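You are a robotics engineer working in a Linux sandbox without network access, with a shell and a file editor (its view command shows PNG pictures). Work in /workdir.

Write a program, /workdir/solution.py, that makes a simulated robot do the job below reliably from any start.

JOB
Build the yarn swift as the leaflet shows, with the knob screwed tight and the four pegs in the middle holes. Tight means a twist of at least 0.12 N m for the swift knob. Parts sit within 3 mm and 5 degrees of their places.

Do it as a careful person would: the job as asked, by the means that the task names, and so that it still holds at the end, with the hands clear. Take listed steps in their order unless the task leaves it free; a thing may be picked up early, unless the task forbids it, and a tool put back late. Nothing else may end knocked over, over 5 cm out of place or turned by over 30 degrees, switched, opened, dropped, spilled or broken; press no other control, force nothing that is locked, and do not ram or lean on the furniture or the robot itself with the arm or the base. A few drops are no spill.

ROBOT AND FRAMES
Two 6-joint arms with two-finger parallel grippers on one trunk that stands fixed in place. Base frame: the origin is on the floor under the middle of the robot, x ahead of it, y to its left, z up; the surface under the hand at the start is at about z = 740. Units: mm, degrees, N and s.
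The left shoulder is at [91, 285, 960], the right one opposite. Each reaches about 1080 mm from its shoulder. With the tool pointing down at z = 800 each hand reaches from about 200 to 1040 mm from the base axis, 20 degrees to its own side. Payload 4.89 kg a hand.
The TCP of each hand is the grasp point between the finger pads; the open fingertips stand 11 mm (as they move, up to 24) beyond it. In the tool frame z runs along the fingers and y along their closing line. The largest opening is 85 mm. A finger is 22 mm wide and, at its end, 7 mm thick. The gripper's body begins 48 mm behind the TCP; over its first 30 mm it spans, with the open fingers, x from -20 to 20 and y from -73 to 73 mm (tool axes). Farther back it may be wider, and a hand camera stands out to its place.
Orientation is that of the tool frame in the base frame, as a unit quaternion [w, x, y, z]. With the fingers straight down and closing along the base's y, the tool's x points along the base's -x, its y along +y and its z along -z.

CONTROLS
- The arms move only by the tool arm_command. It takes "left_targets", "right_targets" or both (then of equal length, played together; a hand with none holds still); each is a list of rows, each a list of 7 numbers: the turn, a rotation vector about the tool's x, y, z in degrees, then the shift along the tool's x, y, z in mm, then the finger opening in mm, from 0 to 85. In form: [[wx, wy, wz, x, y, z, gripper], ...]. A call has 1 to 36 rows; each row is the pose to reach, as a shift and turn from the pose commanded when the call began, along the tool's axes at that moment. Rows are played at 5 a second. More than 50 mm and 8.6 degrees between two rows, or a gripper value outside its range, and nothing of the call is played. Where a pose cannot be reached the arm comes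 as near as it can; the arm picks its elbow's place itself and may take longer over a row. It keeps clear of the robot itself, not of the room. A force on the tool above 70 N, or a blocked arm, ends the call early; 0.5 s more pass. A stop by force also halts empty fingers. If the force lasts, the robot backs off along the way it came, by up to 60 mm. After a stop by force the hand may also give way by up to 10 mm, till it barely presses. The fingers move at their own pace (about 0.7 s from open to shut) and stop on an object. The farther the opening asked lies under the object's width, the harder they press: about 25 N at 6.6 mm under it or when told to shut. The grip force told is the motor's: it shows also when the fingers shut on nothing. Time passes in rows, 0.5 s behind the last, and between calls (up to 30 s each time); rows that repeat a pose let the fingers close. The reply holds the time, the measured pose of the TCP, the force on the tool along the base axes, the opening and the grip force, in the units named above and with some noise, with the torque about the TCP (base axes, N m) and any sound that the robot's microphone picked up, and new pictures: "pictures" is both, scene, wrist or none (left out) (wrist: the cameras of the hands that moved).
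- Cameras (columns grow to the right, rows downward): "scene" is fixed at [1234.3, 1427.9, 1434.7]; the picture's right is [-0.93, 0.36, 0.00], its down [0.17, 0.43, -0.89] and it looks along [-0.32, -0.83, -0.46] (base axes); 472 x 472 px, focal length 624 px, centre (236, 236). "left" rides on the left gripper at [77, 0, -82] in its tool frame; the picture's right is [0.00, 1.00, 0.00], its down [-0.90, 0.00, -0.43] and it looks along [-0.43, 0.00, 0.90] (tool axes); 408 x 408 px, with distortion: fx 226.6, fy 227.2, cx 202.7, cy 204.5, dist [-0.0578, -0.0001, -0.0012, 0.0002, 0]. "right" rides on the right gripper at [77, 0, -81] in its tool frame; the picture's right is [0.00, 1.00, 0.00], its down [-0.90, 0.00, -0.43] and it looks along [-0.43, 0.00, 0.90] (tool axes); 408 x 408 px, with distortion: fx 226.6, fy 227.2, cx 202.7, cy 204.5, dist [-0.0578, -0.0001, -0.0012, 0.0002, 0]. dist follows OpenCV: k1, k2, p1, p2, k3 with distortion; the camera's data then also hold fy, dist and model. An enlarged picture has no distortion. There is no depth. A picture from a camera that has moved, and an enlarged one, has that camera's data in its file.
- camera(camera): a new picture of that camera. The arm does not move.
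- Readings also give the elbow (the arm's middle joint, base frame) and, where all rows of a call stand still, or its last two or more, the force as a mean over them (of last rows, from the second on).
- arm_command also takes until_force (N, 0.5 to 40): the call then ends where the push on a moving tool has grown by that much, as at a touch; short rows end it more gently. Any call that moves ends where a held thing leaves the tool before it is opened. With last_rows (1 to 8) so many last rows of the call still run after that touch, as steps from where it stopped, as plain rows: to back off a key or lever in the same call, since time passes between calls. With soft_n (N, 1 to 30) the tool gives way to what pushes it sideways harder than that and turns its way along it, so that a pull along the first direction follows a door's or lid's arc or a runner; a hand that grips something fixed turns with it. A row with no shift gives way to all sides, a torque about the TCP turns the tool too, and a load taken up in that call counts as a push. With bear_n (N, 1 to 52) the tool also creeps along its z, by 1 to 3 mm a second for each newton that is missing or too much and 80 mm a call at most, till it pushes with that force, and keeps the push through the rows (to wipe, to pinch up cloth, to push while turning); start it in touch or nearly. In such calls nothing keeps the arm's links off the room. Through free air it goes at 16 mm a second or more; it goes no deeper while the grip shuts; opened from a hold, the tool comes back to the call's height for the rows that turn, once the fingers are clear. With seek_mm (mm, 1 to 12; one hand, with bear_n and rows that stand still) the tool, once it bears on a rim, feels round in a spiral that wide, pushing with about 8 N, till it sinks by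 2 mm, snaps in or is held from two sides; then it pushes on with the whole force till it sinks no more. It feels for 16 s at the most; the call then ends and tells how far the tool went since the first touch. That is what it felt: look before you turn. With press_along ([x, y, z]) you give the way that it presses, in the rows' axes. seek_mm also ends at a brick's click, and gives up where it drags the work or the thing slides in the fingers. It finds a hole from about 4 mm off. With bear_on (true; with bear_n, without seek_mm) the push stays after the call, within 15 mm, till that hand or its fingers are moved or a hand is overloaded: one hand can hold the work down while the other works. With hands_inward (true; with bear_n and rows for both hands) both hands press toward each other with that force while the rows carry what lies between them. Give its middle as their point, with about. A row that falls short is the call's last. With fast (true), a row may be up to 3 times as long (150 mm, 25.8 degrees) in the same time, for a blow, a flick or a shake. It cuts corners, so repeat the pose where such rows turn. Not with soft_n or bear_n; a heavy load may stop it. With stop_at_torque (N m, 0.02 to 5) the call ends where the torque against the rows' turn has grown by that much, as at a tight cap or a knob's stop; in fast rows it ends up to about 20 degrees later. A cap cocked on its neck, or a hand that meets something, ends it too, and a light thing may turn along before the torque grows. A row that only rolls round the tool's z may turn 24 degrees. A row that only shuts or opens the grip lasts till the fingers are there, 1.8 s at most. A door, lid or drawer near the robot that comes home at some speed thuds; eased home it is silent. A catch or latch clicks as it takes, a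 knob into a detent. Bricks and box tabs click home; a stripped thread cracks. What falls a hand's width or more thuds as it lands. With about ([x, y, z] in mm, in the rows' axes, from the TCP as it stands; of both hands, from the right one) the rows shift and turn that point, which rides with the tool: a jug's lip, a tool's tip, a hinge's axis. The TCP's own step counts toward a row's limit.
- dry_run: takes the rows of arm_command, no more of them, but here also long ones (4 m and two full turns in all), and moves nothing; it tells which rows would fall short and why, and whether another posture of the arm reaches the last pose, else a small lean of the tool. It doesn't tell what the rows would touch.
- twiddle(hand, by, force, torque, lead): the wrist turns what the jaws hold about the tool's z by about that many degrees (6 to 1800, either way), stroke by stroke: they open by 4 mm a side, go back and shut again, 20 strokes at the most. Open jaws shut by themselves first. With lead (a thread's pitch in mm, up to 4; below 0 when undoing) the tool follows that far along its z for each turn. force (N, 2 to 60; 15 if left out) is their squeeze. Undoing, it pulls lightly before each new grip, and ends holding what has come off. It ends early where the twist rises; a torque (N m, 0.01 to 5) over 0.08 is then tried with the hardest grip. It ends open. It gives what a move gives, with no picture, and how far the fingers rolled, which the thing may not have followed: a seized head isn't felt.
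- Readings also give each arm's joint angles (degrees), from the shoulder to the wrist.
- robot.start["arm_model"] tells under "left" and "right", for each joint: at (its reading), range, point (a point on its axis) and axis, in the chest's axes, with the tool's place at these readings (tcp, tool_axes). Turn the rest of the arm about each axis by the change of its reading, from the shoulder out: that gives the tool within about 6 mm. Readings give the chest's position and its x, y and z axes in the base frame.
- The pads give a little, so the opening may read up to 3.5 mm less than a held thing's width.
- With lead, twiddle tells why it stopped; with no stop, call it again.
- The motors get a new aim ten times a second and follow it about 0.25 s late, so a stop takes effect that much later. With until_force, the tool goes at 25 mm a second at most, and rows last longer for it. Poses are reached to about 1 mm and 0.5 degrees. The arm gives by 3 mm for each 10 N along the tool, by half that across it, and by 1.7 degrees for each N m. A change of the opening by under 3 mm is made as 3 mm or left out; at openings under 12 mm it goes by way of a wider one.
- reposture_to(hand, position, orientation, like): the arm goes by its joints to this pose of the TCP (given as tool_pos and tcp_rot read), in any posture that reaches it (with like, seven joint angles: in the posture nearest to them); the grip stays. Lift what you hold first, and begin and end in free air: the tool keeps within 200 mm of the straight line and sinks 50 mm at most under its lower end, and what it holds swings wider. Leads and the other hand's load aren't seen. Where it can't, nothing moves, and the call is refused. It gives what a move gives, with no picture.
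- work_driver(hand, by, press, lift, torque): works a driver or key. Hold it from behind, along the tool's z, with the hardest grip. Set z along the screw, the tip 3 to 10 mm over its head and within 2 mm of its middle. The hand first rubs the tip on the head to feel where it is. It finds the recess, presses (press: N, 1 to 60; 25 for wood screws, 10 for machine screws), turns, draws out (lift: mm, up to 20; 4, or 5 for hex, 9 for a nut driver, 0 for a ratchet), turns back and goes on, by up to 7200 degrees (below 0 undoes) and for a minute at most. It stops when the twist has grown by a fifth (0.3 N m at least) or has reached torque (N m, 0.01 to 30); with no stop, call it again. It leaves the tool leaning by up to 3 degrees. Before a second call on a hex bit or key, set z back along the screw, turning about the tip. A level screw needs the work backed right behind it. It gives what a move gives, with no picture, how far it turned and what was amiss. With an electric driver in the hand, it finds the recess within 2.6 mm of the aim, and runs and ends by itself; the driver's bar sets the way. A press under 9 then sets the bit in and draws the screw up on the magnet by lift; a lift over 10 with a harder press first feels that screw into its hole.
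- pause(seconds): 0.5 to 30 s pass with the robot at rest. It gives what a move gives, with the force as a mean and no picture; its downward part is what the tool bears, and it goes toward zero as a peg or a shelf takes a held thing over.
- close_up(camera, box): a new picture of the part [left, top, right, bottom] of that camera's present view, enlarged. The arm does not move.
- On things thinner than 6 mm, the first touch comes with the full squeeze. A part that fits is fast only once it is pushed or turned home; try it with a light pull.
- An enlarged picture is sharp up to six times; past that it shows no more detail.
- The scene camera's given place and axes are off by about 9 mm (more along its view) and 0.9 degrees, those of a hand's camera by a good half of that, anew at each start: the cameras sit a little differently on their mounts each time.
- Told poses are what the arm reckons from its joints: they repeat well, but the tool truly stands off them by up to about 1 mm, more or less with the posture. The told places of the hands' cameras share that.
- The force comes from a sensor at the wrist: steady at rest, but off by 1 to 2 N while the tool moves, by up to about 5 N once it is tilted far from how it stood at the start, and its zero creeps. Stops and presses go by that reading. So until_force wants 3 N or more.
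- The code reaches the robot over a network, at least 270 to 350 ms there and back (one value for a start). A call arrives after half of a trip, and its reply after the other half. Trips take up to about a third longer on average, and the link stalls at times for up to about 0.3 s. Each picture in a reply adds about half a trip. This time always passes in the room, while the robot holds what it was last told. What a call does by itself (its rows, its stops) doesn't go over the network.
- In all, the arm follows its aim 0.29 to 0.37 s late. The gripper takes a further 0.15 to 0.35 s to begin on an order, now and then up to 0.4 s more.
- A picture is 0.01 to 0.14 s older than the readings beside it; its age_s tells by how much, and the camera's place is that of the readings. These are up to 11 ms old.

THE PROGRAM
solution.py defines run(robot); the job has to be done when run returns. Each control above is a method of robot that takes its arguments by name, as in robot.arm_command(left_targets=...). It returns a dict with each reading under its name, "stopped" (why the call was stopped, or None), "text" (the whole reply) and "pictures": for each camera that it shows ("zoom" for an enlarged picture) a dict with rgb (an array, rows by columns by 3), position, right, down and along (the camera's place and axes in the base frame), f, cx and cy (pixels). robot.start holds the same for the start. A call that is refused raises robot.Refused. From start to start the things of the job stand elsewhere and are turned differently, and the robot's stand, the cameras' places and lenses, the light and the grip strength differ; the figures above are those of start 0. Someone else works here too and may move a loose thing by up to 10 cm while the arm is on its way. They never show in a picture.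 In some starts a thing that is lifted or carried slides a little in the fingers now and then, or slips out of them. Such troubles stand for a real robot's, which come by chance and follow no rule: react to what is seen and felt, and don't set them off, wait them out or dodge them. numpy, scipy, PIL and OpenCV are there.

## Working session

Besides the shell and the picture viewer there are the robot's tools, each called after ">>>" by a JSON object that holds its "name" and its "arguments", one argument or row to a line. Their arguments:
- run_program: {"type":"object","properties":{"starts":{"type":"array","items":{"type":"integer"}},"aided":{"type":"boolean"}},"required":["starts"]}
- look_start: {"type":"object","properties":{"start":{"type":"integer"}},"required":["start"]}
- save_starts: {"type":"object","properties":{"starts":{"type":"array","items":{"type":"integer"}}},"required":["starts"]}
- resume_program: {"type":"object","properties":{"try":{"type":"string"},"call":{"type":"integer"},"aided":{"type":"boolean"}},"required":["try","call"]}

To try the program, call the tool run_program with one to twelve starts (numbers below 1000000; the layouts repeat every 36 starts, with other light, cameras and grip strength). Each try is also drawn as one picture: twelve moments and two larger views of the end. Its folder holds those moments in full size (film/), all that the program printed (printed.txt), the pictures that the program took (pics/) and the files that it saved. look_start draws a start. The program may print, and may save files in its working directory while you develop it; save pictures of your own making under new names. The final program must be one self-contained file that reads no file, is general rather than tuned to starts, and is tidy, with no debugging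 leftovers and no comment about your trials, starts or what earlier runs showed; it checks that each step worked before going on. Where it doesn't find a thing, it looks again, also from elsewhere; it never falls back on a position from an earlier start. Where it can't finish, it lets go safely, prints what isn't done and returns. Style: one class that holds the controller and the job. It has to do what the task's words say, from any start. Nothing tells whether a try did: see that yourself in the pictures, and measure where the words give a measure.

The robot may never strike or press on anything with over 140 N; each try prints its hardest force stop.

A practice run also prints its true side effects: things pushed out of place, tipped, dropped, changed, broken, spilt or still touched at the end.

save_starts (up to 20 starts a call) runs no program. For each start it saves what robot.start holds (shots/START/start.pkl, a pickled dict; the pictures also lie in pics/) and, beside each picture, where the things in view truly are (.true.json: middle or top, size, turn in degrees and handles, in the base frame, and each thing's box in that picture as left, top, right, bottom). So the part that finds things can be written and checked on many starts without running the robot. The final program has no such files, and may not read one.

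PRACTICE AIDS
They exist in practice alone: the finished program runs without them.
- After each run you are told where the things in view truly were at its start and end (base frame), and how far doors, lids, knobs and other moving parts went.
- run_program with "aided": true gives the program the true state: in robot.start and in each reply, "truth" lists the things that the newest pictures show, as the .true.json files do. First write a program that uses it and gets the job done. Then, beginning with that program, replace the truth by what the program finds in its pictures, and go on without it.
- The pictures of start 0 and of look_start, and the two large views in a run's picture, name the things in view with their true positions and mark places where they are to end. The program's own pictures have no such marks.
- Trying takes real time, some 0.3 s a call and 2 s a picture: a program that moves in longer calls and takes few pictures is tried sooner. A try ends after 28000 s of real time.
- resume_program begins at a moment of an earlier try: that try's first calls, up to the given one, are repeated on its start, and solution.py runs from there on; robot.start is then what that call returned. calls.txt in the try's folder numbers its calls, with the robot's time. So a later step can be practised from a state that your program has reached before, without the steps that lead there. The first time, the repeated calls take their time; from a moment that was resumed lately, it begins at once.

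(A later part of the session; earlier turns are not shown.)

```bash
cd /workdir && cat src/c_move.py && cat src/z_dev.py && cat src/e_run.py
```

```text
    # ------------------------------------------------------------------ moving

    def pose(self):
        w, x, y, z = self.reading['left_tcp_rot']
        return np.array(self.reading['left_tool_pos'], float), Rotation.from_quat([x, y, z, w]).as_matrix()

    def gap(self):
        return self.reading['left_finger_gap']

    def attitude(self):
        yaw, roll, lean = Rotation.from_matrix(self.pose()[1] * [-1, 1, -1]).as_euler('ZXY', degrees=True)
        joints = self.reading['left_joint angles']
        wound = joints[6] - joints[0]
        return np.array([wound + (yaw - wound + 180) % 360 - 180, roll, lean])

    def pan(self, point):
        """The way the arm points when its wrist is over this point."""
        way = (point - self.shoulder)[:2]
        return self.bearing(way) + np.degrees(np.arcsin(134 / max(np.linalg.norm(way), 140)))

    def reach(self, p, attitude):
        """How much farther the arm could stretch from this pose."""
        along = self.axes(attitude)[:, 2]
        wrist = p - 242 * along
        pan = self.pan(wrist)
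        link = np.cross(along, self.heading(pan + 90))
        wrist = wrist - 100 * link / np.linalg.norm(link) - self.shoulder
        return 811 - np.hypot(wrist @ self.heading(pan), wrist[2])

    def posture(self, p, attitude, spare=0):
        """The attitude with its yaw wound into the wrist's range; None if the pose is out of reach."""
        pan = self.pan(p - 242 * self.axes(attitude)[:, 2])
        twist = (attitude[0] - pan + 180) % 360 - 180
        if abs(twist) > 163 or self.reach(p, attitude) < spare:
            return None
        return np.array([pan + twist, attitude[1], attitude[2]])

    def command(self, rows, **options):
        """Plays rows of (turn, shift). True if the touch asked for ended them."""
        targets = [[*map(float, row), self.opening] for row in rows]
        self.reading = self.robot.arm_command(left_targets=targets, **options)
        stopped = self.reading['stopped']
        touched = bool(stopped) and 'as was asked' in stopped
        if self.held and stopped and not touched:
            self.reading = self.robot.pause(seconds=1.5)
        if self.held and not self.grips(self.held.kind):
            lost, self.held = self.in_hand(), None
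            self.loose[lost.kind] = self.thing(lost.kind, np.r_[lost.p[:2], self.table])
            raise RuntimeError(f'the {lost.kind} has left the fingers')
        if stopped and not touched and 'seek_mm' not in options:
            raise RuntimeError(f'the arm was stopped: {stopped}')
        return touched

    def grips(self, kind):
        width = self.SIZE[kind][1]
        least = (0.8 if width > 20 else 0.55) * width
        return self.reading['left_grasp_force'] > 5 and least < self.gap() < width + 4

    def move(self, p=None, attitude=None, pace=40, rest=2, **options):
        """A straight move; pace is the longest row. True if the touch asked for ended it."""
        (p0, R0), a0 = self.pose(), self.attitude()
        shift = np.zeros(3) if p is None else p - p0
        turn = np.zeros(3) if attitude is None else attitude - a0
        count = int(max(np.linalg.norm(shift) / pace, abs(turn).sum() / 8)) + 1
        parts = (np.arange(count) + 0.5) / count if count > 2 else np.arange(1, count) / count
        way = [(p0 + k * shift, self.axes(a0 + k * turn)) for k in [*parts, 1]]
        while way:
            piece, way = way[:21], way[21:]
            rows = [[*Rotation.from_matrix(R0.T @ R).as_rotvec(degrees=True), *R0.T @ (q - p0)] for q, R in piece]
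            if self.command(rows + rows[-1:] * (0 if way else rest), **options):
                return True
            p0, R0 = piece[-1]
            if np.linalg.norm(self.pose()[0] - p0) > 15:
                raise RuntimeError('the hand does not get where it should')
        return False

    def lift(self, height, **options):
        return self.move(self.pose()[0] + height * UP, **options)

    def settle(self, p, attitude):
        """Goes to a pose in free air and takes out what the arm misses it by."""
        self.move(p, attitude, pace=25)
        if np.linalg.norm(self.pose()[0] - p) > 0.4:
            self.move(p, attitude)
        if np.linalg.norm(self.pose()[0] - p) > 3:
            raise RuntimeError('the hand does not get where it should')

    def set_fingers(self, opening):
        if opening == 0 or abs(opening - self.gap()) > 2:
            self.opening = float(opening)
            self.command(np.zeros((3, 6)))

    def cloud(self, thing):
        """Points on a thing's surface."""
        length, _, height = self.SIZE[thing.kind]
        if thing.kind == 'peg':
            points = np.vstack([self.ring(9, z, count=6) for z in np.arange(8, -self.SHOULDER, -10)])
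        elif thing.kind in self.ARMS:
            points = self.corners([np.linspace(-190, 190, 48), (-16, 16), (0, 18)])
        else:
            points = np.vstack([self.ring(k * length / 2, height, count=length // 3) for k in (0.5, 1)])
        if thing.kind == 'base':
            points = np.vstack([points, self.ring(76, 12), np.outer(np.arange(40, self.SPINDLE + 1, 8), UP)])
        return thing.p + points @ thing.R.T

    def obstacles(self, *besides):
        """Points on all that is known to stand about."""
        things = (self.base, *self.built.values(), *self.loose.values(), *self.pegs, *self.seated.values())
        clouds = [self.cloud(thing) for thing in things if thing and all(thing is not other for other in besides)]
        return np.vstack([self.leaflet, *self.bumps, *clouds])

    @staticmethod
    def box_distance(points, box):
        low, high = np.array(box, float).T
        return np.linalg.norm(np.maximum(np.maximum(low - points, points - high), 0), axis=1).min(initial=1e3)

    def clearance(self, p, attitude, gap, points, load=None):
        """How near the hand, and the load if one is given, comes to the points and the table."""
        R = self.axes(attitude)
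        half, tip = gap / 2, self.fingertip(gap)
        knuckles = min(half + 53, 73)
        body = [((-20, 20), (-knuckles, knuckles), (-105, -45)), ((-39, 39), (0, 39), (-300, -90)),
                ((-54, 0), (0, 17), (-120, -84)), ((0, 98), (0, 16), (-125, -79))]
        fingers = [((-11, 11), (half, half + 8), (tip - 39, tip)), ((-11, 11), (half, half + 14), (tip - 39, tip - 6)),
                   ((-16, 16), (half, half + 26), (tip - 55, tip - 33))]
        local = (points[np.linalg.norm(points - p, axis=1) < 330] - p) @ R
        folded = np.column_stack([local[:, 0], abs(local[:, 1]), local[:, 2]])
        room = min(self.box_distance(folded, box) for box in body + fingers)
        room = min(room, p[2] - self.table - 5 + min((self.corners(box) @ R[2]).min() for box in body))
        if load:
            lowest = p[2] + ((load.p + self.corners(self.box(load.kind)) @ load.R.T) @ R[2]).min()
            room = min(room, self.box_distance((local - load.p) @ load.R, self.box(load.kind)),
                       max(lowest - self.table - 15, 8))
        return room

    def route(self, p, attitude):
        """Poses on the shortest way up, across and down that stays in reach and clear of everything."""
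        p0, a0, points = self.pose()[0], self.attitude(), self.obstacles()
        inward = self.heading(self.bearing(self.shoulder - (p0 + p) / 2))
        heights, best = range(0, 241, 30), (-np.inf, None)
        for rise, fall, pull in sorted(itertools.product(heights, heights, (0, 100, 200)), key=sum):
            start, end = p0 + rise * UP, p + fall * UP
            stops = [(start, a0), (start + pull * inward, a0), (end + pull * inward, attitude), (end, attitude)]
            room = 15
            for q, a in self.poses_along(stops):
                room = min(room, self.clearance(q, a, self.gap(), points, self.held))
                room -= 100 * (self.reach(q, a) < min(self.reach(p0, a0), 0) - 3)
                if room <= best[0]:
                    break
            else:
                best = room, stops
                if room >= 15:
                    break
        return best[1] + [(p, attitude)]

    @staticmethod
    def poses_along(stops):
        for (p0, a0), (p1, a1) in zip(stops, stops[1:]):
            count = int(max(np.linalg.norm(p1 - p0) / 15, abs(a1 - a0).sum() / 5)) + 1
            for k in np.linspace(0, 1, count):
                yield p0 + k * (p1 - p0), a0 + k * (a1 - a0)

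    def travel(self, p, attitude):
        last = self.pose()[0], self.attitude()
        for q, a in self.route(p, attitude):
            if np.linalg.norm(q - last[0]) > 1 or abs(a - last[1]).max() > 0.5:
                self.move(q, a, pace=35 if self.held else 45, rest=2 * np.array_equal(q, p))
            last = q, a

    def awkwardness(self, p, attitude, gap, points, headroom):
        """What speaks against a pose: little reach to spare, little room. Infinite if it cannot be done."""
        if self.posture(p, attitude) is None or self.reach(p + headroom * UP, attitude) < 0:
            return np.inf
        room = self.clearance(p, attitude, gap, points)
        if room <= 0:
            return np.inf
        return max(12 - self.reach(p, attitude), 0) / 6 + 1.5 * max(14 - room, 0) + 50 * (room < 3)

    def best_pose(self, offers, gap, points, headroom):
        """Of offers (cost, place, attitude, ...) the cheapest that is in reach and has room, or None."""
        best, least, yaw = None, np.inf, self.attitude()[0]
        for cost, p, attitude, *rest in offers:
            attitude = self.posture(p, attitude) if cost < least else None
            if attitude is not None:
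                cost += abs(attitude[0] - yaw) / 90 + self.awkwardness(p, attitude, gap, points, headroom)
                if cost < least:
                    best, least = (p, attitude, *rest), cost
        return best

    def carrying(self, p, yaw):
        """The pose of the hand, turned to yaw, in which the load stands upright at p."""
        up = self.held.R[:, 2]
        attitude = np.array([yaw, np.degrees(np.arcsin(up[1])), np.degrees(np.arctan2(up[0], -up[2]))])
        return p - self.axes(attitude) @ self.held.p, attitude

    def take(self, thing, p, attitude):
        """From just over a thing: goes down round it, shuts, and notes how it lies in the hand."""
        self.settle(np.r_[p[:2], self.pose()[0][2]], attitude)
        if self.move(p, attitude, pace=5, until_force=5):
            if self.pose()[0][2] > p[2] + 4:
                tips = self.corners([(-6, 6), (-self.gap() / 2 - 4, self.gap() / 2 + 4), [self.fingertip(self.gap())]])
                self.bumps.append(self.pose()[0] + tips @ self.pose()[1].T)
                raise RuntimeError(f'the fingers met something beside the {thing.kind}')
            self.lift(1)
        self.set_fingers(0)
        if not self.grips(thing.kind):
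            self.set_fingers(self.SIZE[thing.kind][1] + 16)
            raise RuntimeError(f'the fingers missed the {thing.kind}')
        self.note_in_hand(thing)
        # The pads centre the thing and square it to themselves.
        middle = self.held.p + self.held.R[:, 2] * self.SIZE[thing.kind][2] / 2
        up = self.held.R[:, 2] * [1, 0, 1]
        up /= np.linalg.norm(up)
        self.held.R = np.column_stack([np.cross([0, -1, 0], up), [0, -1, 0], up])
        self.held.p = middle * [1, 0, 1] - up * self.SIZE[thing.kind][2] / 2
        self.taken_at = self.pose()[0], self.attitude()
        self.loose.pop(thing.kind, None)

    def release(self, back=45):
        """Opens a little and draws the fingers off the thing, which is returned as it was left."""
        thing, self.held = self.in_hand(), None
        self.set_fingers(self.SIZE[thing.kind][1] + 14)
        self.lift(back, pace=20)
        return thing

    def put_down(self, p, attitude):
        """Sets the load down where the hand, in this pose, has it on its support."""
        attitude = self.posture(p, attitude, -10)
        if attitude is None:
            raise RuntimeError(f'the place for the {self.held.kind} is out of reach')
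        self.travel(p + 30 * UP, attitude)
        self.settle(p + 22 * UP, attitude)
        self.lift(-50, pace=3, until_force=4)
        thing = self.release()
        self.loose[thing.kind] = thing

    def put_back(self):
        if self.held:
            self.put_down(*self.taken_at)

    def draw_out(self):
        """Lifts the load, after sliding it out from under whatever is over it."""
        p, attitude, points = self.pose()[0] + 2 * UP, self.attitude(), self.obstacles()

        def room(way):
            stops = [(p + way / 8, attitude), (p + way, attitude), (p + way + 70 * UP, attitude)]
            return min(min(self.clearance(q, a, self.gap(), points, self.held), self.reach(q, a) + 8, 6)
                       for q, a in self.poses_along(stops))

        ways = [np.zeros(3)] + [far * self.heading(way) for far in (25, 50, 90, 140) for way in range(0, 360, 30)]
        way = max(ways, key=lambda way: room(way) - np.linalg.norm(way) / 100)
        if way.any():
            self.lift(2, rest=0)
            self.move(p + way, pace=6, until_force=8)
        self.lift(40, pace=6, until_force=10)

import pickle, traceback, sys, copy, os, json, time
CFG=__CFG__
STATE=('opening','mount','table','base','held','taken_at','loose','pegs','built','seated','leaflet')
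class Dev(SwiftBuilder):
    def __init__(self, robot):
        me=self; me.ncall=0
        class Spy:
            Refused=robot.Refused; start=robot.start
            def __getattr__(s,n):
                f=getattr(robot,n)
                def g(**k):
                    r=f(**k); me.ncall+=1
                    if n in('twiddle','pause'):
                        me.reading=r; me.say(n,r['left_tool_pos'],r['left_finger_gap'],r['stopped'],[l[:200] for l in r['text'].split('\n') if l and not l.startswith(('left','right','time','chest','stopped'))])
                    return r
                return g
        if CFG.get('resume'):
            robot.start.setdefault('arm_model',{'left':{'point':[[0,0,0]]}})
        super().__init__(Spy()); self.pics=[]; self.fits=[]; self.snaps=[]; self.out=open('dev.txt','w')
        self.rng=np.random.default_rng(int(robot.start['pictures']['left']['rgb'].sum())+CFG.get('seed',0) if not CFG.get('resume') else CFG.get('seed',0))
        self.faults=dict(CFG.get('faults',{})); self.skip=0
        if CFG.get('resume'):
            self.shoulder=CFG['shoulder']; self.__dict__.update(CFG['state']); self.skip=CFG['step']
    def say(self,*a):
        print('%6.1f'%self.reading['time'],*a,file=self.out); self.out.flush()
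    def prepared(self,pic):
        p=super().prepared(pic); p['id']=len(self.pics); f=sys._getframe(2); names=[]
        while f and len(names)<3: names.append(f.f_code.co_name); f=f.f_back
        p['who']='<'.join(names); p['t']=self.reading['time']; self.pics.append({k:v for k,v in p.items() if k!='smooth'}); return p
    def fit(self,views,thing,spread,slack,**kw):
        r=super().fit(views,thing,spread,slack,**kw); f=sys._getframe(1); who=f.f_code.co_name
        if who in('<listcomp>','<genexpr>'): who=f.f_back.f_code.co_name
        self.fits.append(dict(who=who,views=[(p['id'],k) for p,k in views],thing=self.thing(thing.kind,thing.p,thing.R),spread=spread,slack=slack,kw=kw,res=self.thing(r.kind,r.p,r.R),match=r.match,mount=self.mount.copy(),table=self.table))
        if not who.startswith(('spot_','trial')): self.say('fit#%d'%(len(self.fits)-1),who,[(p['id'],k) for p,k in views][:2],'m%.2f n%d'%(r.match,r.pieces),r.p.round(1),'d',(thing.R.T@(r.p-thing.p)).round(1),Rotation.from_matrix(thing.R.T@r.R).as_rotvec(degrees=True).round(1))
        return r
    def check_peg(self,pic):
        a=self.in_hand(); n=len(self.fits); ok=super().check_peg(pic); b=self.in_hand()
        self.say('check_peg',pic['id'],ok,len(self.fits)-n,'m%.2f'%max(f['match'] for f in self.fits[n:]),(b.p-a.p).round(1),Rotation.from_matrix(a.R.T@b.R).as_rotvec(degrees=True).round(1)); return ok
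    def site_cost(self,c):
        r=super().site_cost(c)
        if c is self.base.p: self.say('site_cost',round(r,1),c.round())
        return r
    def take(self,thing,p,a):
        super().take(thing,p,a); self.fuse=None
        if self.faults.get(thing.kind,0)>0 and self.rng.random()<CFG.get('p',1):
            self.faults[thing.kind]-=1; self.fuse=int(self.rng.integers(*CFG.get('rows',(2,34))))
    def command(self,rows,**o):
        if self.held and getattr(self,'fuse',None) is not None and not o:
            if self.fuse<len(rows):
                t=[[*map(float,r),0.] for r in rows[:self.fuse+1]]; w=self.gap()+5
                t+=[t[-1][:6]+[w]]*4
                self.reading=self.robot.arm_command(left_targets=t); self.say('FAULT drop',self.held.kind,self.in_hand().p.round()); self.fuse=None
                rows=np.zeros((3,6))
            else: self.fuse-=len(rows)
        try: return super().command(rows,**o)
        finally:
            r=self.reading; f=sys._getframe(1); names=[]
            while f and len(names)<4:
                if f.f_code.co_name not in('move','lift','<lambda>','st','attempt'): names.append(f.f_code.co_name)
                f=f.f_back
            extra=[l[:110] for l in r['text'].split('\n') if l and not l.startswith(('left_','right_','time','chest','left joints allow','right joints allow')) and 'as was asked' not in l]
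            self.say('cmd','<'.join(names[:3]),r['left_tool_pos'],self.attitude().round(0),'g',r['left_finger_gap'],'F',r['left_force'],{k:v for k,v in o.items() if k not in('press_along','about')} or '','TOUCH' if r['stopped'] else '',('load %s'%self.in_hand().p.round(1)) if self.held else '',extra or '')
    def attempt(self,name,step):
        self.nstep=getattr(self,'nstep',-1)+1
        if self.nstep<self.skip or (self.nstep>CFG.get('last',99) and name!='hands clear'): return True
        self.say('=====',name); first=[CFG.get('resume') and self.nstep==self.skip and CFG['again']]
        def st(again):
            again=again or first[0]
            self.snaps.append(dict(step=self.nstep,again=again,t=self.reading['time'],call=self.ncall,state=copy.deepcopy({k:getattr(self,k) for k in STATE})))
            try: step(again)
            except Exception as e: self.say('!!!!!',repr(e)); raise
        return super().attempt(name,st)
def run(robot):
    if CFG.get('resume'): CFG.update(pickle.loads(bytes.fromhex(CFG['resume'])))
    b=Dev(robot); import builtins; real=builtins.print
    globals()['print']=lambda *a,**k: None if (not k and str(a[0]).startswith('done')) else real(*a,**k)
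    try: b.build()
    except Exception: real(traceback.format_exc()[-900:])
    finally:
        for p in b.pics:
            p['rgb']=cv2.imencode('.png',np.ascontiguousarray(p['rgb']))[1]
        pickle.dump(dict(pics=b.pics,fits=b.fits,mount=b.mount,table=b.table,snaps=b.snaps,shoulder=b.shoulder),open('dev.pkl','wb'))


def run(robot):
    SwiftBuilder(robot).build()
```

```bash
cd /workdir && sed -n 1,420p src/d_job.py
```

```text
    # ------------------------------------------------------------------ looking about

    def look_down(self, point, height=400, side=1):
        """A picture from straight over a point, or from as near to that as the arm gets."""
        point = np.r_[point[:2], self.table + height]
        inward = self.heading(self.bearing(self.shoulder - point))
        for pull in range(0, 900, 15):
            for twist in (135, 150):
                attitude = np.array([self.pan(point) + side * twist, 0, 25])
                eye = point + pull * inward + 0.2 * height * self.heading(attitude[0])
                p = eye - self.axes(attitude) @ [77, 0, -82]
                attitude = self.posture(p, attitude, 5)
                if attitude is not None:
                    self.travel(p, attitude)
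                    if not self.held:
                        self.set_fingers(85)
                    return self.look()
        raise RuntimeError('the arm cannot get over the table')

    def sweep(self):
        """Places from which the camera covers the table in front of the left arm."""
        rows = ((470, -25), (690, -8), (900, 8), (830, -28), (620, -48), (600, 22), (900, 28))
        return [self.shoulder + far * self.heading(way) for far, way in rows]

    def overviews(self, last=None, height=380):
        """Pictures over the place where a thing was last seen, then round it, then of the whole table."""
        if last is not None:
            yield self.look_down(last.p, height)
            yield self.look_down(last.p, 410, -1)
            for way in (0, 120, 240):
                yield self.look_down(last.p + 140 * self.heading(self.pan(last.p) + way + 60))
        for point in self.sweep():
            yield self.look_down(point)

    def take_stock(self, pic):
        """Notes the small parts that a picture shows. Returns the pegs in their board among them."""
        for kind in ('bush', 'collar', 'knob'):
            if kind not in self.built:
                for disc in self.spot_discs(pic, kind)[:1]:
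                    if disc.match > 0.75:
                        self.loose[kind] = self.on_support(pic, disc, 15)
        others = [(self.base, 90)] * bool(self.base) + [(peg, 45) for peg in self.seated.values()]
        found = [peg for peg in self.spot_pegs(pic) if all(self.apart(peg, other) > far for other, far in others)]
        missed = [peg for peg in self.pegs if all(self.apart(peg, other) > 25 for other in found)]
        self.pegs = found + (missed if len(found) < 4 - len(self.seated) else [])
        return found

    def on_support(self, pic, thing, within):
        """The thing moved along its line of sight onto the nearest thing that it can lie on."""
        height = self.SIZE[thing.kind][2] * UP
        z = min((self.table + s for s in self.SUPPORTS), key=lambda z: abs(z - thing.p[2]))
        if abs(z - thing.p[2]) > within or self.tilt(thing) > 1:
            return thing
        return self.thing(thing.kind, self.at_height(pic, thing.p + height, z + height[2]) - height, thing.R)

    def find_base(self):
        for pic in self.overviews(self.base):
            base = self.spot_base(pic)
            if base:
                self.note_swift(base.p)
                return pic
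        raise RuntimeError('the base is nowhere to be seen')

    def find_swift(self):
        """Finds the base again, with the arms that are on it."""
        if 'lower arm' in self.built:
            for pic in self.overviews(self.base):
                arms = self.arms_on_seat(pic)
                if arms:
                    self.note_arm(min(arms, key=lambda arm: self.apart(arm, self.base)))
                    return
        self.find_base()

    def arms_on_seat(self, pic):
        seat = self.table + self.SEAT['lower arm']
        arms = self.spot_arms(self.past(pic, self.seated.values()), seat)
        return [arm for arm in arms if abs(arm.p[2] - seat) < 4.5 and self.tilt(arm) < 3]

    def note_swift(self, p, turn=0):
        """Notes that the spindle stands at p, and that all on it has turned."""
        for thing in (self.base, *self.built.values()):
            thing.p, thing.R = np.r_[p[:2], thing.p[2]], self.turned(turn) @ thing.R
        for hole, peg in self.seated.items():
            peg.p = self.hole(*hole) + self.SHOULDER * UP

    def note_arm(self, arm):
        """Takes a new sighting of one of the arms on the spindle."""
        period = 90 if 'upper arm' in self.built else 180
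        turn = self.bearing(self.built['lower arm'].R.T @ arm.R[:, 0])
        self.note_swift(arm.p, (turn + period / 2) % period - period / 2)

    def hole(self, kind, side):
        """The mouth of an arm's middle hole."""
        arm = self.built[kind]
        return arm.p + arm.R @ [135 * side, 0, 18]

    def note_leaflet(self, pic):
        """Marks the leaflet, which leans back from its foot, as something to keep clear of."""
        ground = self.ground(pic)
        paper = ground.pale & (np.linalg.norm(ground.grid - self.base.p, axis=2) > 100)
        paper = ndimage.binary_fill_holes(ndimage.binary_closing(paper, iterations=3))
        paper = ndimage.binary_opening(paper, iterations=5)
        for thing in self.pegs + list(self.loose.values()):
            labels = ndimage.label(paper)[0]
            near = np.linalg.norm((ground.grid - thing.p)[..., :2], axis=2) < 30
            paper &= ~np.isin(labels, labels[near])
        rise = np.minimum(1.5 * 3 * ndimage.distance_transform_edt(~ground.bare), 260)
        self.leaflet = (ground.grid + rise[..., None] * UP)[::4, ::4][paper[::4, ::4]]

    # ------------------------------------------------------------------ step 1: bearings

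    def get_bearings(self):
        """Clears the right hand away, finds the parts, and sights the camera in on the base."""
        self.park_right_hand()
        self.mount = np.zeros(6)
        survey = []
        for point in self.sweep():
            survey.append(self.look_down(point))
            self.base = self.spot_base(survey[-1]) or self.base
            self.take_stock(survey[-1])
            if self.base and len(survey) >= 3:
                break
        if not self.base:
            raise RuntimeError('the base is nowhere to be seen')
        self.sight_in()
        for pic in survey:
            self.take_stock(pic)
            for arm in self.spot_arms(pic, self.table + 9):
                self.loose.setdefault('lower arm', self.thing('lower arm', arm.p, arm.R))
        self.note_leaflet(self.look_down(self.base.p))

    def park_right_hand(self):
        w, x, y, z = self.reading['right_tcp_rot']
        goal = self.shoulder * [1, -1, 1] + [320, 0, 120]
        shift = Rotation.from_quat([x, y, z, w]).inv().apply(goal - self.reading['right_tool_pos'])
        count = int(np.linalg.norm(shift) / 40) + 1
        if count > 1:
            rows = [[0, 0, 0, *map(float, shift * k / count), 85] for k in range(1, count + 1)]
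            self.reading = self.robot.arm_command(right_targets=rows)

    def sight_in(self):
        """Works out how the camera sits on its mount from five views of base and spindle."""
        views, points = [], self.obstacles()
        pan = self.pan(self.base.p)
        for back, height, yaw, lean in ((0, 130, 150, 30), (25, 200, 80, 0), (0, 120, 0, 0),
                                        (45, 160, -70, 0), (60, 190, 20, -20)):
            offers = [(more + abs(turn), self.base.p + (height + more) * UP - (back + more) * self.heading(pan),
                       (pan + yaw + turn, 0, lean)) for more in (0, 20, 40, 60) for turn in (0, -20, 20)]
            choice = self.best_pose(offers, 85, points, 0)
            if choice:
                self.travel(*choice)
                pic = self.look()
                views += [(pic, 'base'), (self.enlarge(pic, self.base.p + 76 * UP, 24), 'spindle')]
        guesses = []
        for depth in (-12, -6, 0, 6, 12):
            self.mount = np.array([0, 0, depth, 0, 0, 0.0])
            guesses.append(self.fit(views[::2], self.base, (20, 20, 3, 0, 0, 0), 35, calibrate=True))
        base = max(guesses, key=lambda guess: guess.match)
        self.mount = base.mount
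        base = self.fit(views, base, (5, 5, 3, 0, 0, 0), 2.5, calibrate=True)
        if len(views) < 8 or base.match < 0.55 or abs(base.p[2] - self.table) > 12:
            raise RuntimeError('the views of the base do not agree')
        self.mount, self.table, self.base = base.mount, base.p[2], self.thing('base', base.p)

    def site_cost(self, centre):
        """How awkward it would be to build the swift with its spindle here."""
        points = self.obstacles(self.base, *self.built.values())
        turning = max(self.awkwardness(centre + 110 * UP, (self.pan(centre) + twist, 0, 0), 60, points, 90)
                      for twist in range(-150, 151, 50))
        return turning if np.isinf(turning) else turning + self.cross_costs(centre, range(0, 360, 10)).sum(1).min()

    def make_room(self):
        """Slides the base by its spindle to a better place nearby, if it stands in an awkward one."""
        here = self.site_cost(self.base.p)
        if here < self.AWKWARD:
            return
        ground = self.ground(self.look_down(self.base.p))
        own = np.linalg.norm(ground.grid - self.base.p, axis=2) < 100
        room = self.depth_in(ground, ~ground.covered | own)
        shifts = [far * self.heading(way) for far in (20, 40, 65, 90, 120) for way in range(0, 360, 30)]
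        sites = [(self.site_cost(self.base.p + shift) + np.linalg.norm(shift) / 6, shift)
                 for shift in shifts if min(room(self.base.p + np.outer([0.5, 1], shift))) > 84]
        cost, shift = min(sites, key=lambda site: site[0], default=(np.inf, None))
        if cost >= here:
            return
        self.put_back()
        self.find_base()
        top, offers = self.base.p + 70 * UP, []
        for yaw, lean in itertools.product(range(0, 360, 15), (0, 20, 40)):
            offers.append((lean / 5, top - 12 * self.axes((yaw, 0, lean))[:, 2], (yaw, 0, lean)))
        choice = self.best_pose(offers, 34, self.obstacles(self.base, *self.built.values()), 45)
        if not choice:
            raise RuntimeError('the base is out of reach')
        p, attitude = choice
        self.set_fingers(34)
        self.travel(p + 45 * UP, attitude)
        if not self.check_spindle(self.look()):
            raise RuntimeError('the spindle cannot be made out')
        self.take(self.thing('spindle', self.base.p), p + self.base.p + 70 * UP - top, attitude)
        try:
            self.move(self.pose()[0] + shift + 1.5 * UP, pace=4, until_force=15)
        finally:
            self.held = None
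            self.set_fingers(34)
            self.lift(45, pace=20)
            self.loose.pop('spindle', None)
        self.base.p = self.base.p + shift
        self.note_leaflet(self.find_base())

    # ------------------------------------------------------------------ fetching parts

    def fetch_disc(self, kind):
        """Finds the bush, collar or knob and picks it up."""
        _, width, height = self.SIZE[kind]
        disc, first = self.find_disc(kind)
        offers = []
        for yaw, lean in itertools.product(range(0, 360, 10), (0, 15, 30)):
            along = self.axes((yaw, 0, lean))[:, 2]
            sink = 1.5 + max(height - 16, 0) + 11 * np.sin(np.radians(lean))
            p = disc.p + sink * UP - self.fingertip(width) * along + 0.35 * height * along * [1, 1, 0]
            offers.append((2 * lean, p, (yaw, 0, lean)))
        choice = self.best_pose(offers, width + 16, self.obstacles(disc), 45)
        if not choice:
            raise RuntimeError(f'the hand cannot get at the {kind}')
        p, attitude = choice
        self.set_fingers(width + 16)
        self.travel(p + 45 * UP, attitude)
        close = self.enlarge(self.look(), disc.p + height * UP, width / 2 + 12)
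        near = self.fit([(close, kind)], disc, (5, 5, 3, 0, 0, 0), 10)
        if near.match < 0.7:
            raise RuntimeError(f'the {kind} is no longer where it was')
        both = self.fit([(first, kind), (close, kind)], near, (5, 5, 5, 0, 0, 0), 2)
        near = self.on_support(close, both if both.match > 0.6 else near, 3)
        near = self.fit([(close, kind)], near, (2, 2, 0, 0, 0, 0), 2)
        self.take(near, p + near.p - disc.p, attitude)
        self.lift(35, pace=15, rest=0)

    def find_disc(self, kind):
        _, width, height = self.SIZE[kind]
        for pic in self.overviews(self.loose.get(kind), 330):
            for disc in self.spot_discs(pic, kind):
                close = self.enlarge(pic, disc.p + height * UP, width)
                disc = self.fit([(close, kind)], disc, (5, 5, 10, 0, 0, 0), 4)
                if disc.match > 0.78 and -12 < disc.p[2] - self.table < 85:
                    self.take_stock(pic)
                    self.loose[kind] = self.on_support(close, disc, 6)
                    return self.loose[kind], close
        raise RuntimeError(f'the {kind} is nowhere to be seen')

    def find_arm(self, kind):
        """Notes the loose arms. Returns the one asked for, and the picture that showed it."""
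        seat = self.thing('arm', self.base.p + self.SEAT['lower arm'] * UP)
        for pic in self.overviews(self.loose.get(kind)):
            seen = {}
            for arm in self.spot_arms(pic, self.table + 9) + self.spot_arms(pic, seat.p[2]):
                if 'lower arm' not in self.built or self.apart(arm, seat) > 8 or arm.p[2] > seat.p[2] + 4.5:
                    if all(self.apart(arm, other) > 15 for other in seen.values()):
                        arm.kind = self.notch_side(pic, arm)
                        seen[arm.kind] = self.on_support(pic, arm, 4.5)
            self.loose.update((name, arm) for name, arm in seen.items() if name not in self.built)
            if kind in seen:
                return seen[kind], pic
        raise RuntimeError(f'the {kind} is nowhere to be seen')

    def arm_hold(self, arm, side, offset, roll, lean):
        """The pose of the hand on an arm, offset from its middle, the fingers pointing to that."""
        R = self.axes((90 + 90 * side, roll, lean))
        tips = np.vstack([self.corners([(-11, 11), (-gap / 2 - 7, gap / 2 + 7), [self.fingertip(gap)]])
                          for gap in (32, 46)])
        rise = -(tips @ R[2]).min() - 8
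        way = side * arm.R[:, 0]
        return (arm.p + arm.R @ ([-offset * side, 0, 9] + R[:, 2] * rise / R[2, 2]),
                np.array([self.bearing(way) + 180, roll, lean + np.degrees(np.arcsin(way[2]))]))

    def in_reach(self, arm):
        return any(self.posture(*self.arm_hold(arm, side, 34, 0, 30), spare=22) is not None for side in (1, -1))

    def best_arm_hold(self, arm, offsets, rolls, leans, points=None):
        manners = itertools.product((1, -1), offsets, rolls, leans)
        offers = [(m[1] / 15 + 2 * abs(m[2]) + (m[3] - 30) / 3, *self.arm_hold(arm, *m), m) for m in manners]
        return self.best_pose(offers, 46, self.obstacles(arm) if points is None else points, 45)

    def take_arm(self, arm, hold):
        p, attitude, manner = hold
        lies_flat = arm.p[2] < self.table + 21 and self.tilt(arm) < 1
        self.set_fingers(46)
        self.travel(p + 45 * UP, attitude)
        near = self.fit([(self.look(), arm.kind)], arm, (5, 5, 0.2, 0, 0, 2) if lies_flat else (5, 5, 4, 0, 3, 2), 10)
        if near.pieces < 3:
            raise RuntimeError(f'the {arm.kind} is no longer where it was')
        p, exact = self.arm_hold(near, *manner)
        self.take(near, p, attitude + (exact - attitude + 180) % 360 - 180)

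    def fetch_arm(self, kind):
        """Picks an arm up beside its notch, having laid it better first if the hand cannot get there."""
        for _ in range(4):
            arm, pic = self.find_arm(kind)
            hold = self.best_arm_hold(arm, [34], [0], (30, 35))
            if hold:
                self.take_arm(arm, hold)
                self.lift(40, pace=12, rest=0)
                return
            place = None if self.in_reach(arm) else self.nearer_place(arm, self.ground(pic))
            other = self.loose.get(self.ARMS[kind == 'lower arm'])
            if not place:
                self.shift_arm(arm, self.free_place(arm))
            elif other and self.arm_distance(place, other) < 25:
                self.shift_arm(other, self.free_place(other, place))
            else:
                self.shift_arm(arm, place)
        raise RuntimeError(f'the {kind} cannot be brought into reach')

    def arm_distance(self, arm, other):
        edges = other.p + self.corners([np.linspace(-190, 190, 39), (-16, 16), [9]]) @ other.R.T
        return self.box_distance((edges - arm.p) @ arm.R, ((-190, 190), (-16, 16), (-99, 99)))

    def shifted(self, arm, across, along, turn=0):
        """The arm moved toward the robot, across its length and along it, and laid level."""
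        R = self.turned(self.bearing(arm.R[:, 0]))
        toward = np.sign(R.T @ (self.shoulder - arm.p))
        return self.thing(arm.kind, arm.p + R @ ([along, across, 0] * toward), self.turned(turn) @ R)

    def nearer_place(self, arm, ground):
        """The nearest place on the same surface where the arm can be taken by its middle, or None."""
        on_board = arm.p[2] > self.table + 4
        surface = ground.grid[ground.covered if on_board else ground.bare]
        for across, along in sorted(itertools.product(range(0, 161, 10), range(0, 101, 10)), key=np.linalg.norm):
            place = self.shifted(arm, across, along)
            if (across or along) and self.in_reach(place):
                under = abs((surface - place.p) @ place.R)
                if not across or ((under[:, 0] < 60) & (under[:, 1] < 20)).sum() > 0.85 * 120 * 40 / 9:
                    return place
        return None

    def free_place(self, arm, wanted=None):
        """Bare table where an arm can wait, in reach and out of the way of the place wanted."""
        ground = self.ground(self.look_down((arm.p + self.base.p) / 2, 420))
        free, bare = self.depth_in(ground, ~ground.covered), self.depth_in(ground, ground.bare)
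        stations = np.linspace(-190, 190, 39)
        places = []
        for across, along, turn in itertools.product(range(-240, 241, 8), range(-180, 181, 20),
                                                     (0, -6, 6, -12, 12, -30, 30, -60, 60, 90)):
            place = self.shifted(arm, across, along, turn)
            place.p[2] = self.table
            line = place.p + np.outer(stations, place.R[:, 0])
            room = (free(line) - np.where(abs(stations) < 95, 34, 16)).min()
            if room > 2 and bare(line[11:-11]).min() > 12:
                from_base = np.linalg.norm(line - self.base.p, axis=1).min()
                cost = 0.05 * (abs(along) + abs(across)) + 0.3 * abs(turn) - 5 * min(room, 14) - 0.3 * min(from_base, 200)
                places.append((cost, place))
        others = self.obstacles(arm)
        for _, place in sorted(places, key=lambda place: place[0]):
            if self.in_reach(place) and (not wanted or self.arm_distance(place, wanted) > 30):
                if self.best_arm_hold(place, [34], [0], (30, 35), others):
                    return place
        raise RuntimeError(f'there is no room to lay the {arm.kind} aside')

    def shift_arm(self, arm, place):
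        """Carries an arm to a place; one that can only be held by its end is slid there."""
        hold = self.best_arm_hold(arm, (34, 55, 75), range(-8, 9, 2), (30, 35))
        if hold:
            self.take_arm(arm, hold)
            self.lift(30, pace=12, rest=0)
            self.put_down(*self.arm_hold(place, *hold[2]))
            return
        hold = self.best_arm_hold(arm, (75, 110, 150, 170), range(-20, 21, 2), (30, 40))
        if not hold:
            raise RuntimeError(f'the {arm.kind} is out of reach')
        self.take_arm(arm, hold)
        self.move(self.pose()[0] + (place.p - arm.p) * [1, 1, 0] + UP, pace=5, until_force=12)
        self.loose[arm.kind] = self.thing(arm.kind, np.r_[self.release().p[:2], place.p[2]], arm.R)

    # ------------------------------------------------------------------ steps 2 to 6: the spindle

    def check_load(self, pic):
        """Measures how the load lies in the fingers now, for it may have slid."""
        load = self.in_hand()
        _, width, height = self.SIZE[load.kind]
        if load.kind in self.ARMS:
            seen = self.fit([(pic, load.kind)], load, (5, 0.5, 3, 0, 3, 0.3), 10, held=True)
            sure = seen.pieces >= 2
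        else:
            views = [(self.enlarge(pic, load.p + height * UP, width / 2 + 10), load.kind)]
            seen = self.fit(views, load, (1, 0.5, 1, 0, 0, 0), 8, held=True)
            if seen.match < 0.7:
                tilted = self.fit(views, seen, (4, 0.5, 4, 1, 8, 0), 8, held=True)
                seen = tilted if tilted.match > seen.match + 0.1 else seen
            sure = seen.match > 0.5
        if sure:
            self.note_in_hand(seen)

    def check_spindle(self, pic):
        """Measures the spindle's place from close by. False if the swift is not where it was."""
        if 'lower arm' in self.built:
            arms = [self.fit([(pic, 'arm')], self.built[kind], (5, 5, 0.3, 0, 0, 3), 12)
                    for kind in self.ARMS if kind in self.built]
            arm = max(arms, key=lambda arm: arm.pieces)
            if arm.pieces < 3:
                return False
            self.note_arm(arm)
        else:
            base = self.fit([(pic, 'base')], self.base, (5, 5, 0, 0, 0, 0), 12)
            if base.match < 0.5:
                return False
            self.note_swift(base.p)
        close = self.enlarge(pic, self.base.p + 76 * UP, 15)
        tip = self.fit([(close, 'spindle')], self.base, (1, 1, 0, 0, 0, 0), 2)
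        if tip.match > 0.7:
            self.note_swift(tip.p)
        return True

    def line_up(self, yaws):
        """Brings the load to just over the spindle's tip; yaws() gives the ways the hand may face."""
        aside = [0, 30, 0] if self.held.kind in self.ARMS else [-25, 0, 0]
        hover = 45 if self.held.kind in self.ARMS else 28
        for _ in range(3):
            tip = self.base.p + self.SPINDLE * UP
            offers = [(cost, *self.carrying(tip - 15 * UP, yaw)) for cost, yaw in yaws()]
            choice = self.best_pose(offers, self.gap(), self.obstacles(self.base), hover + 15)
```

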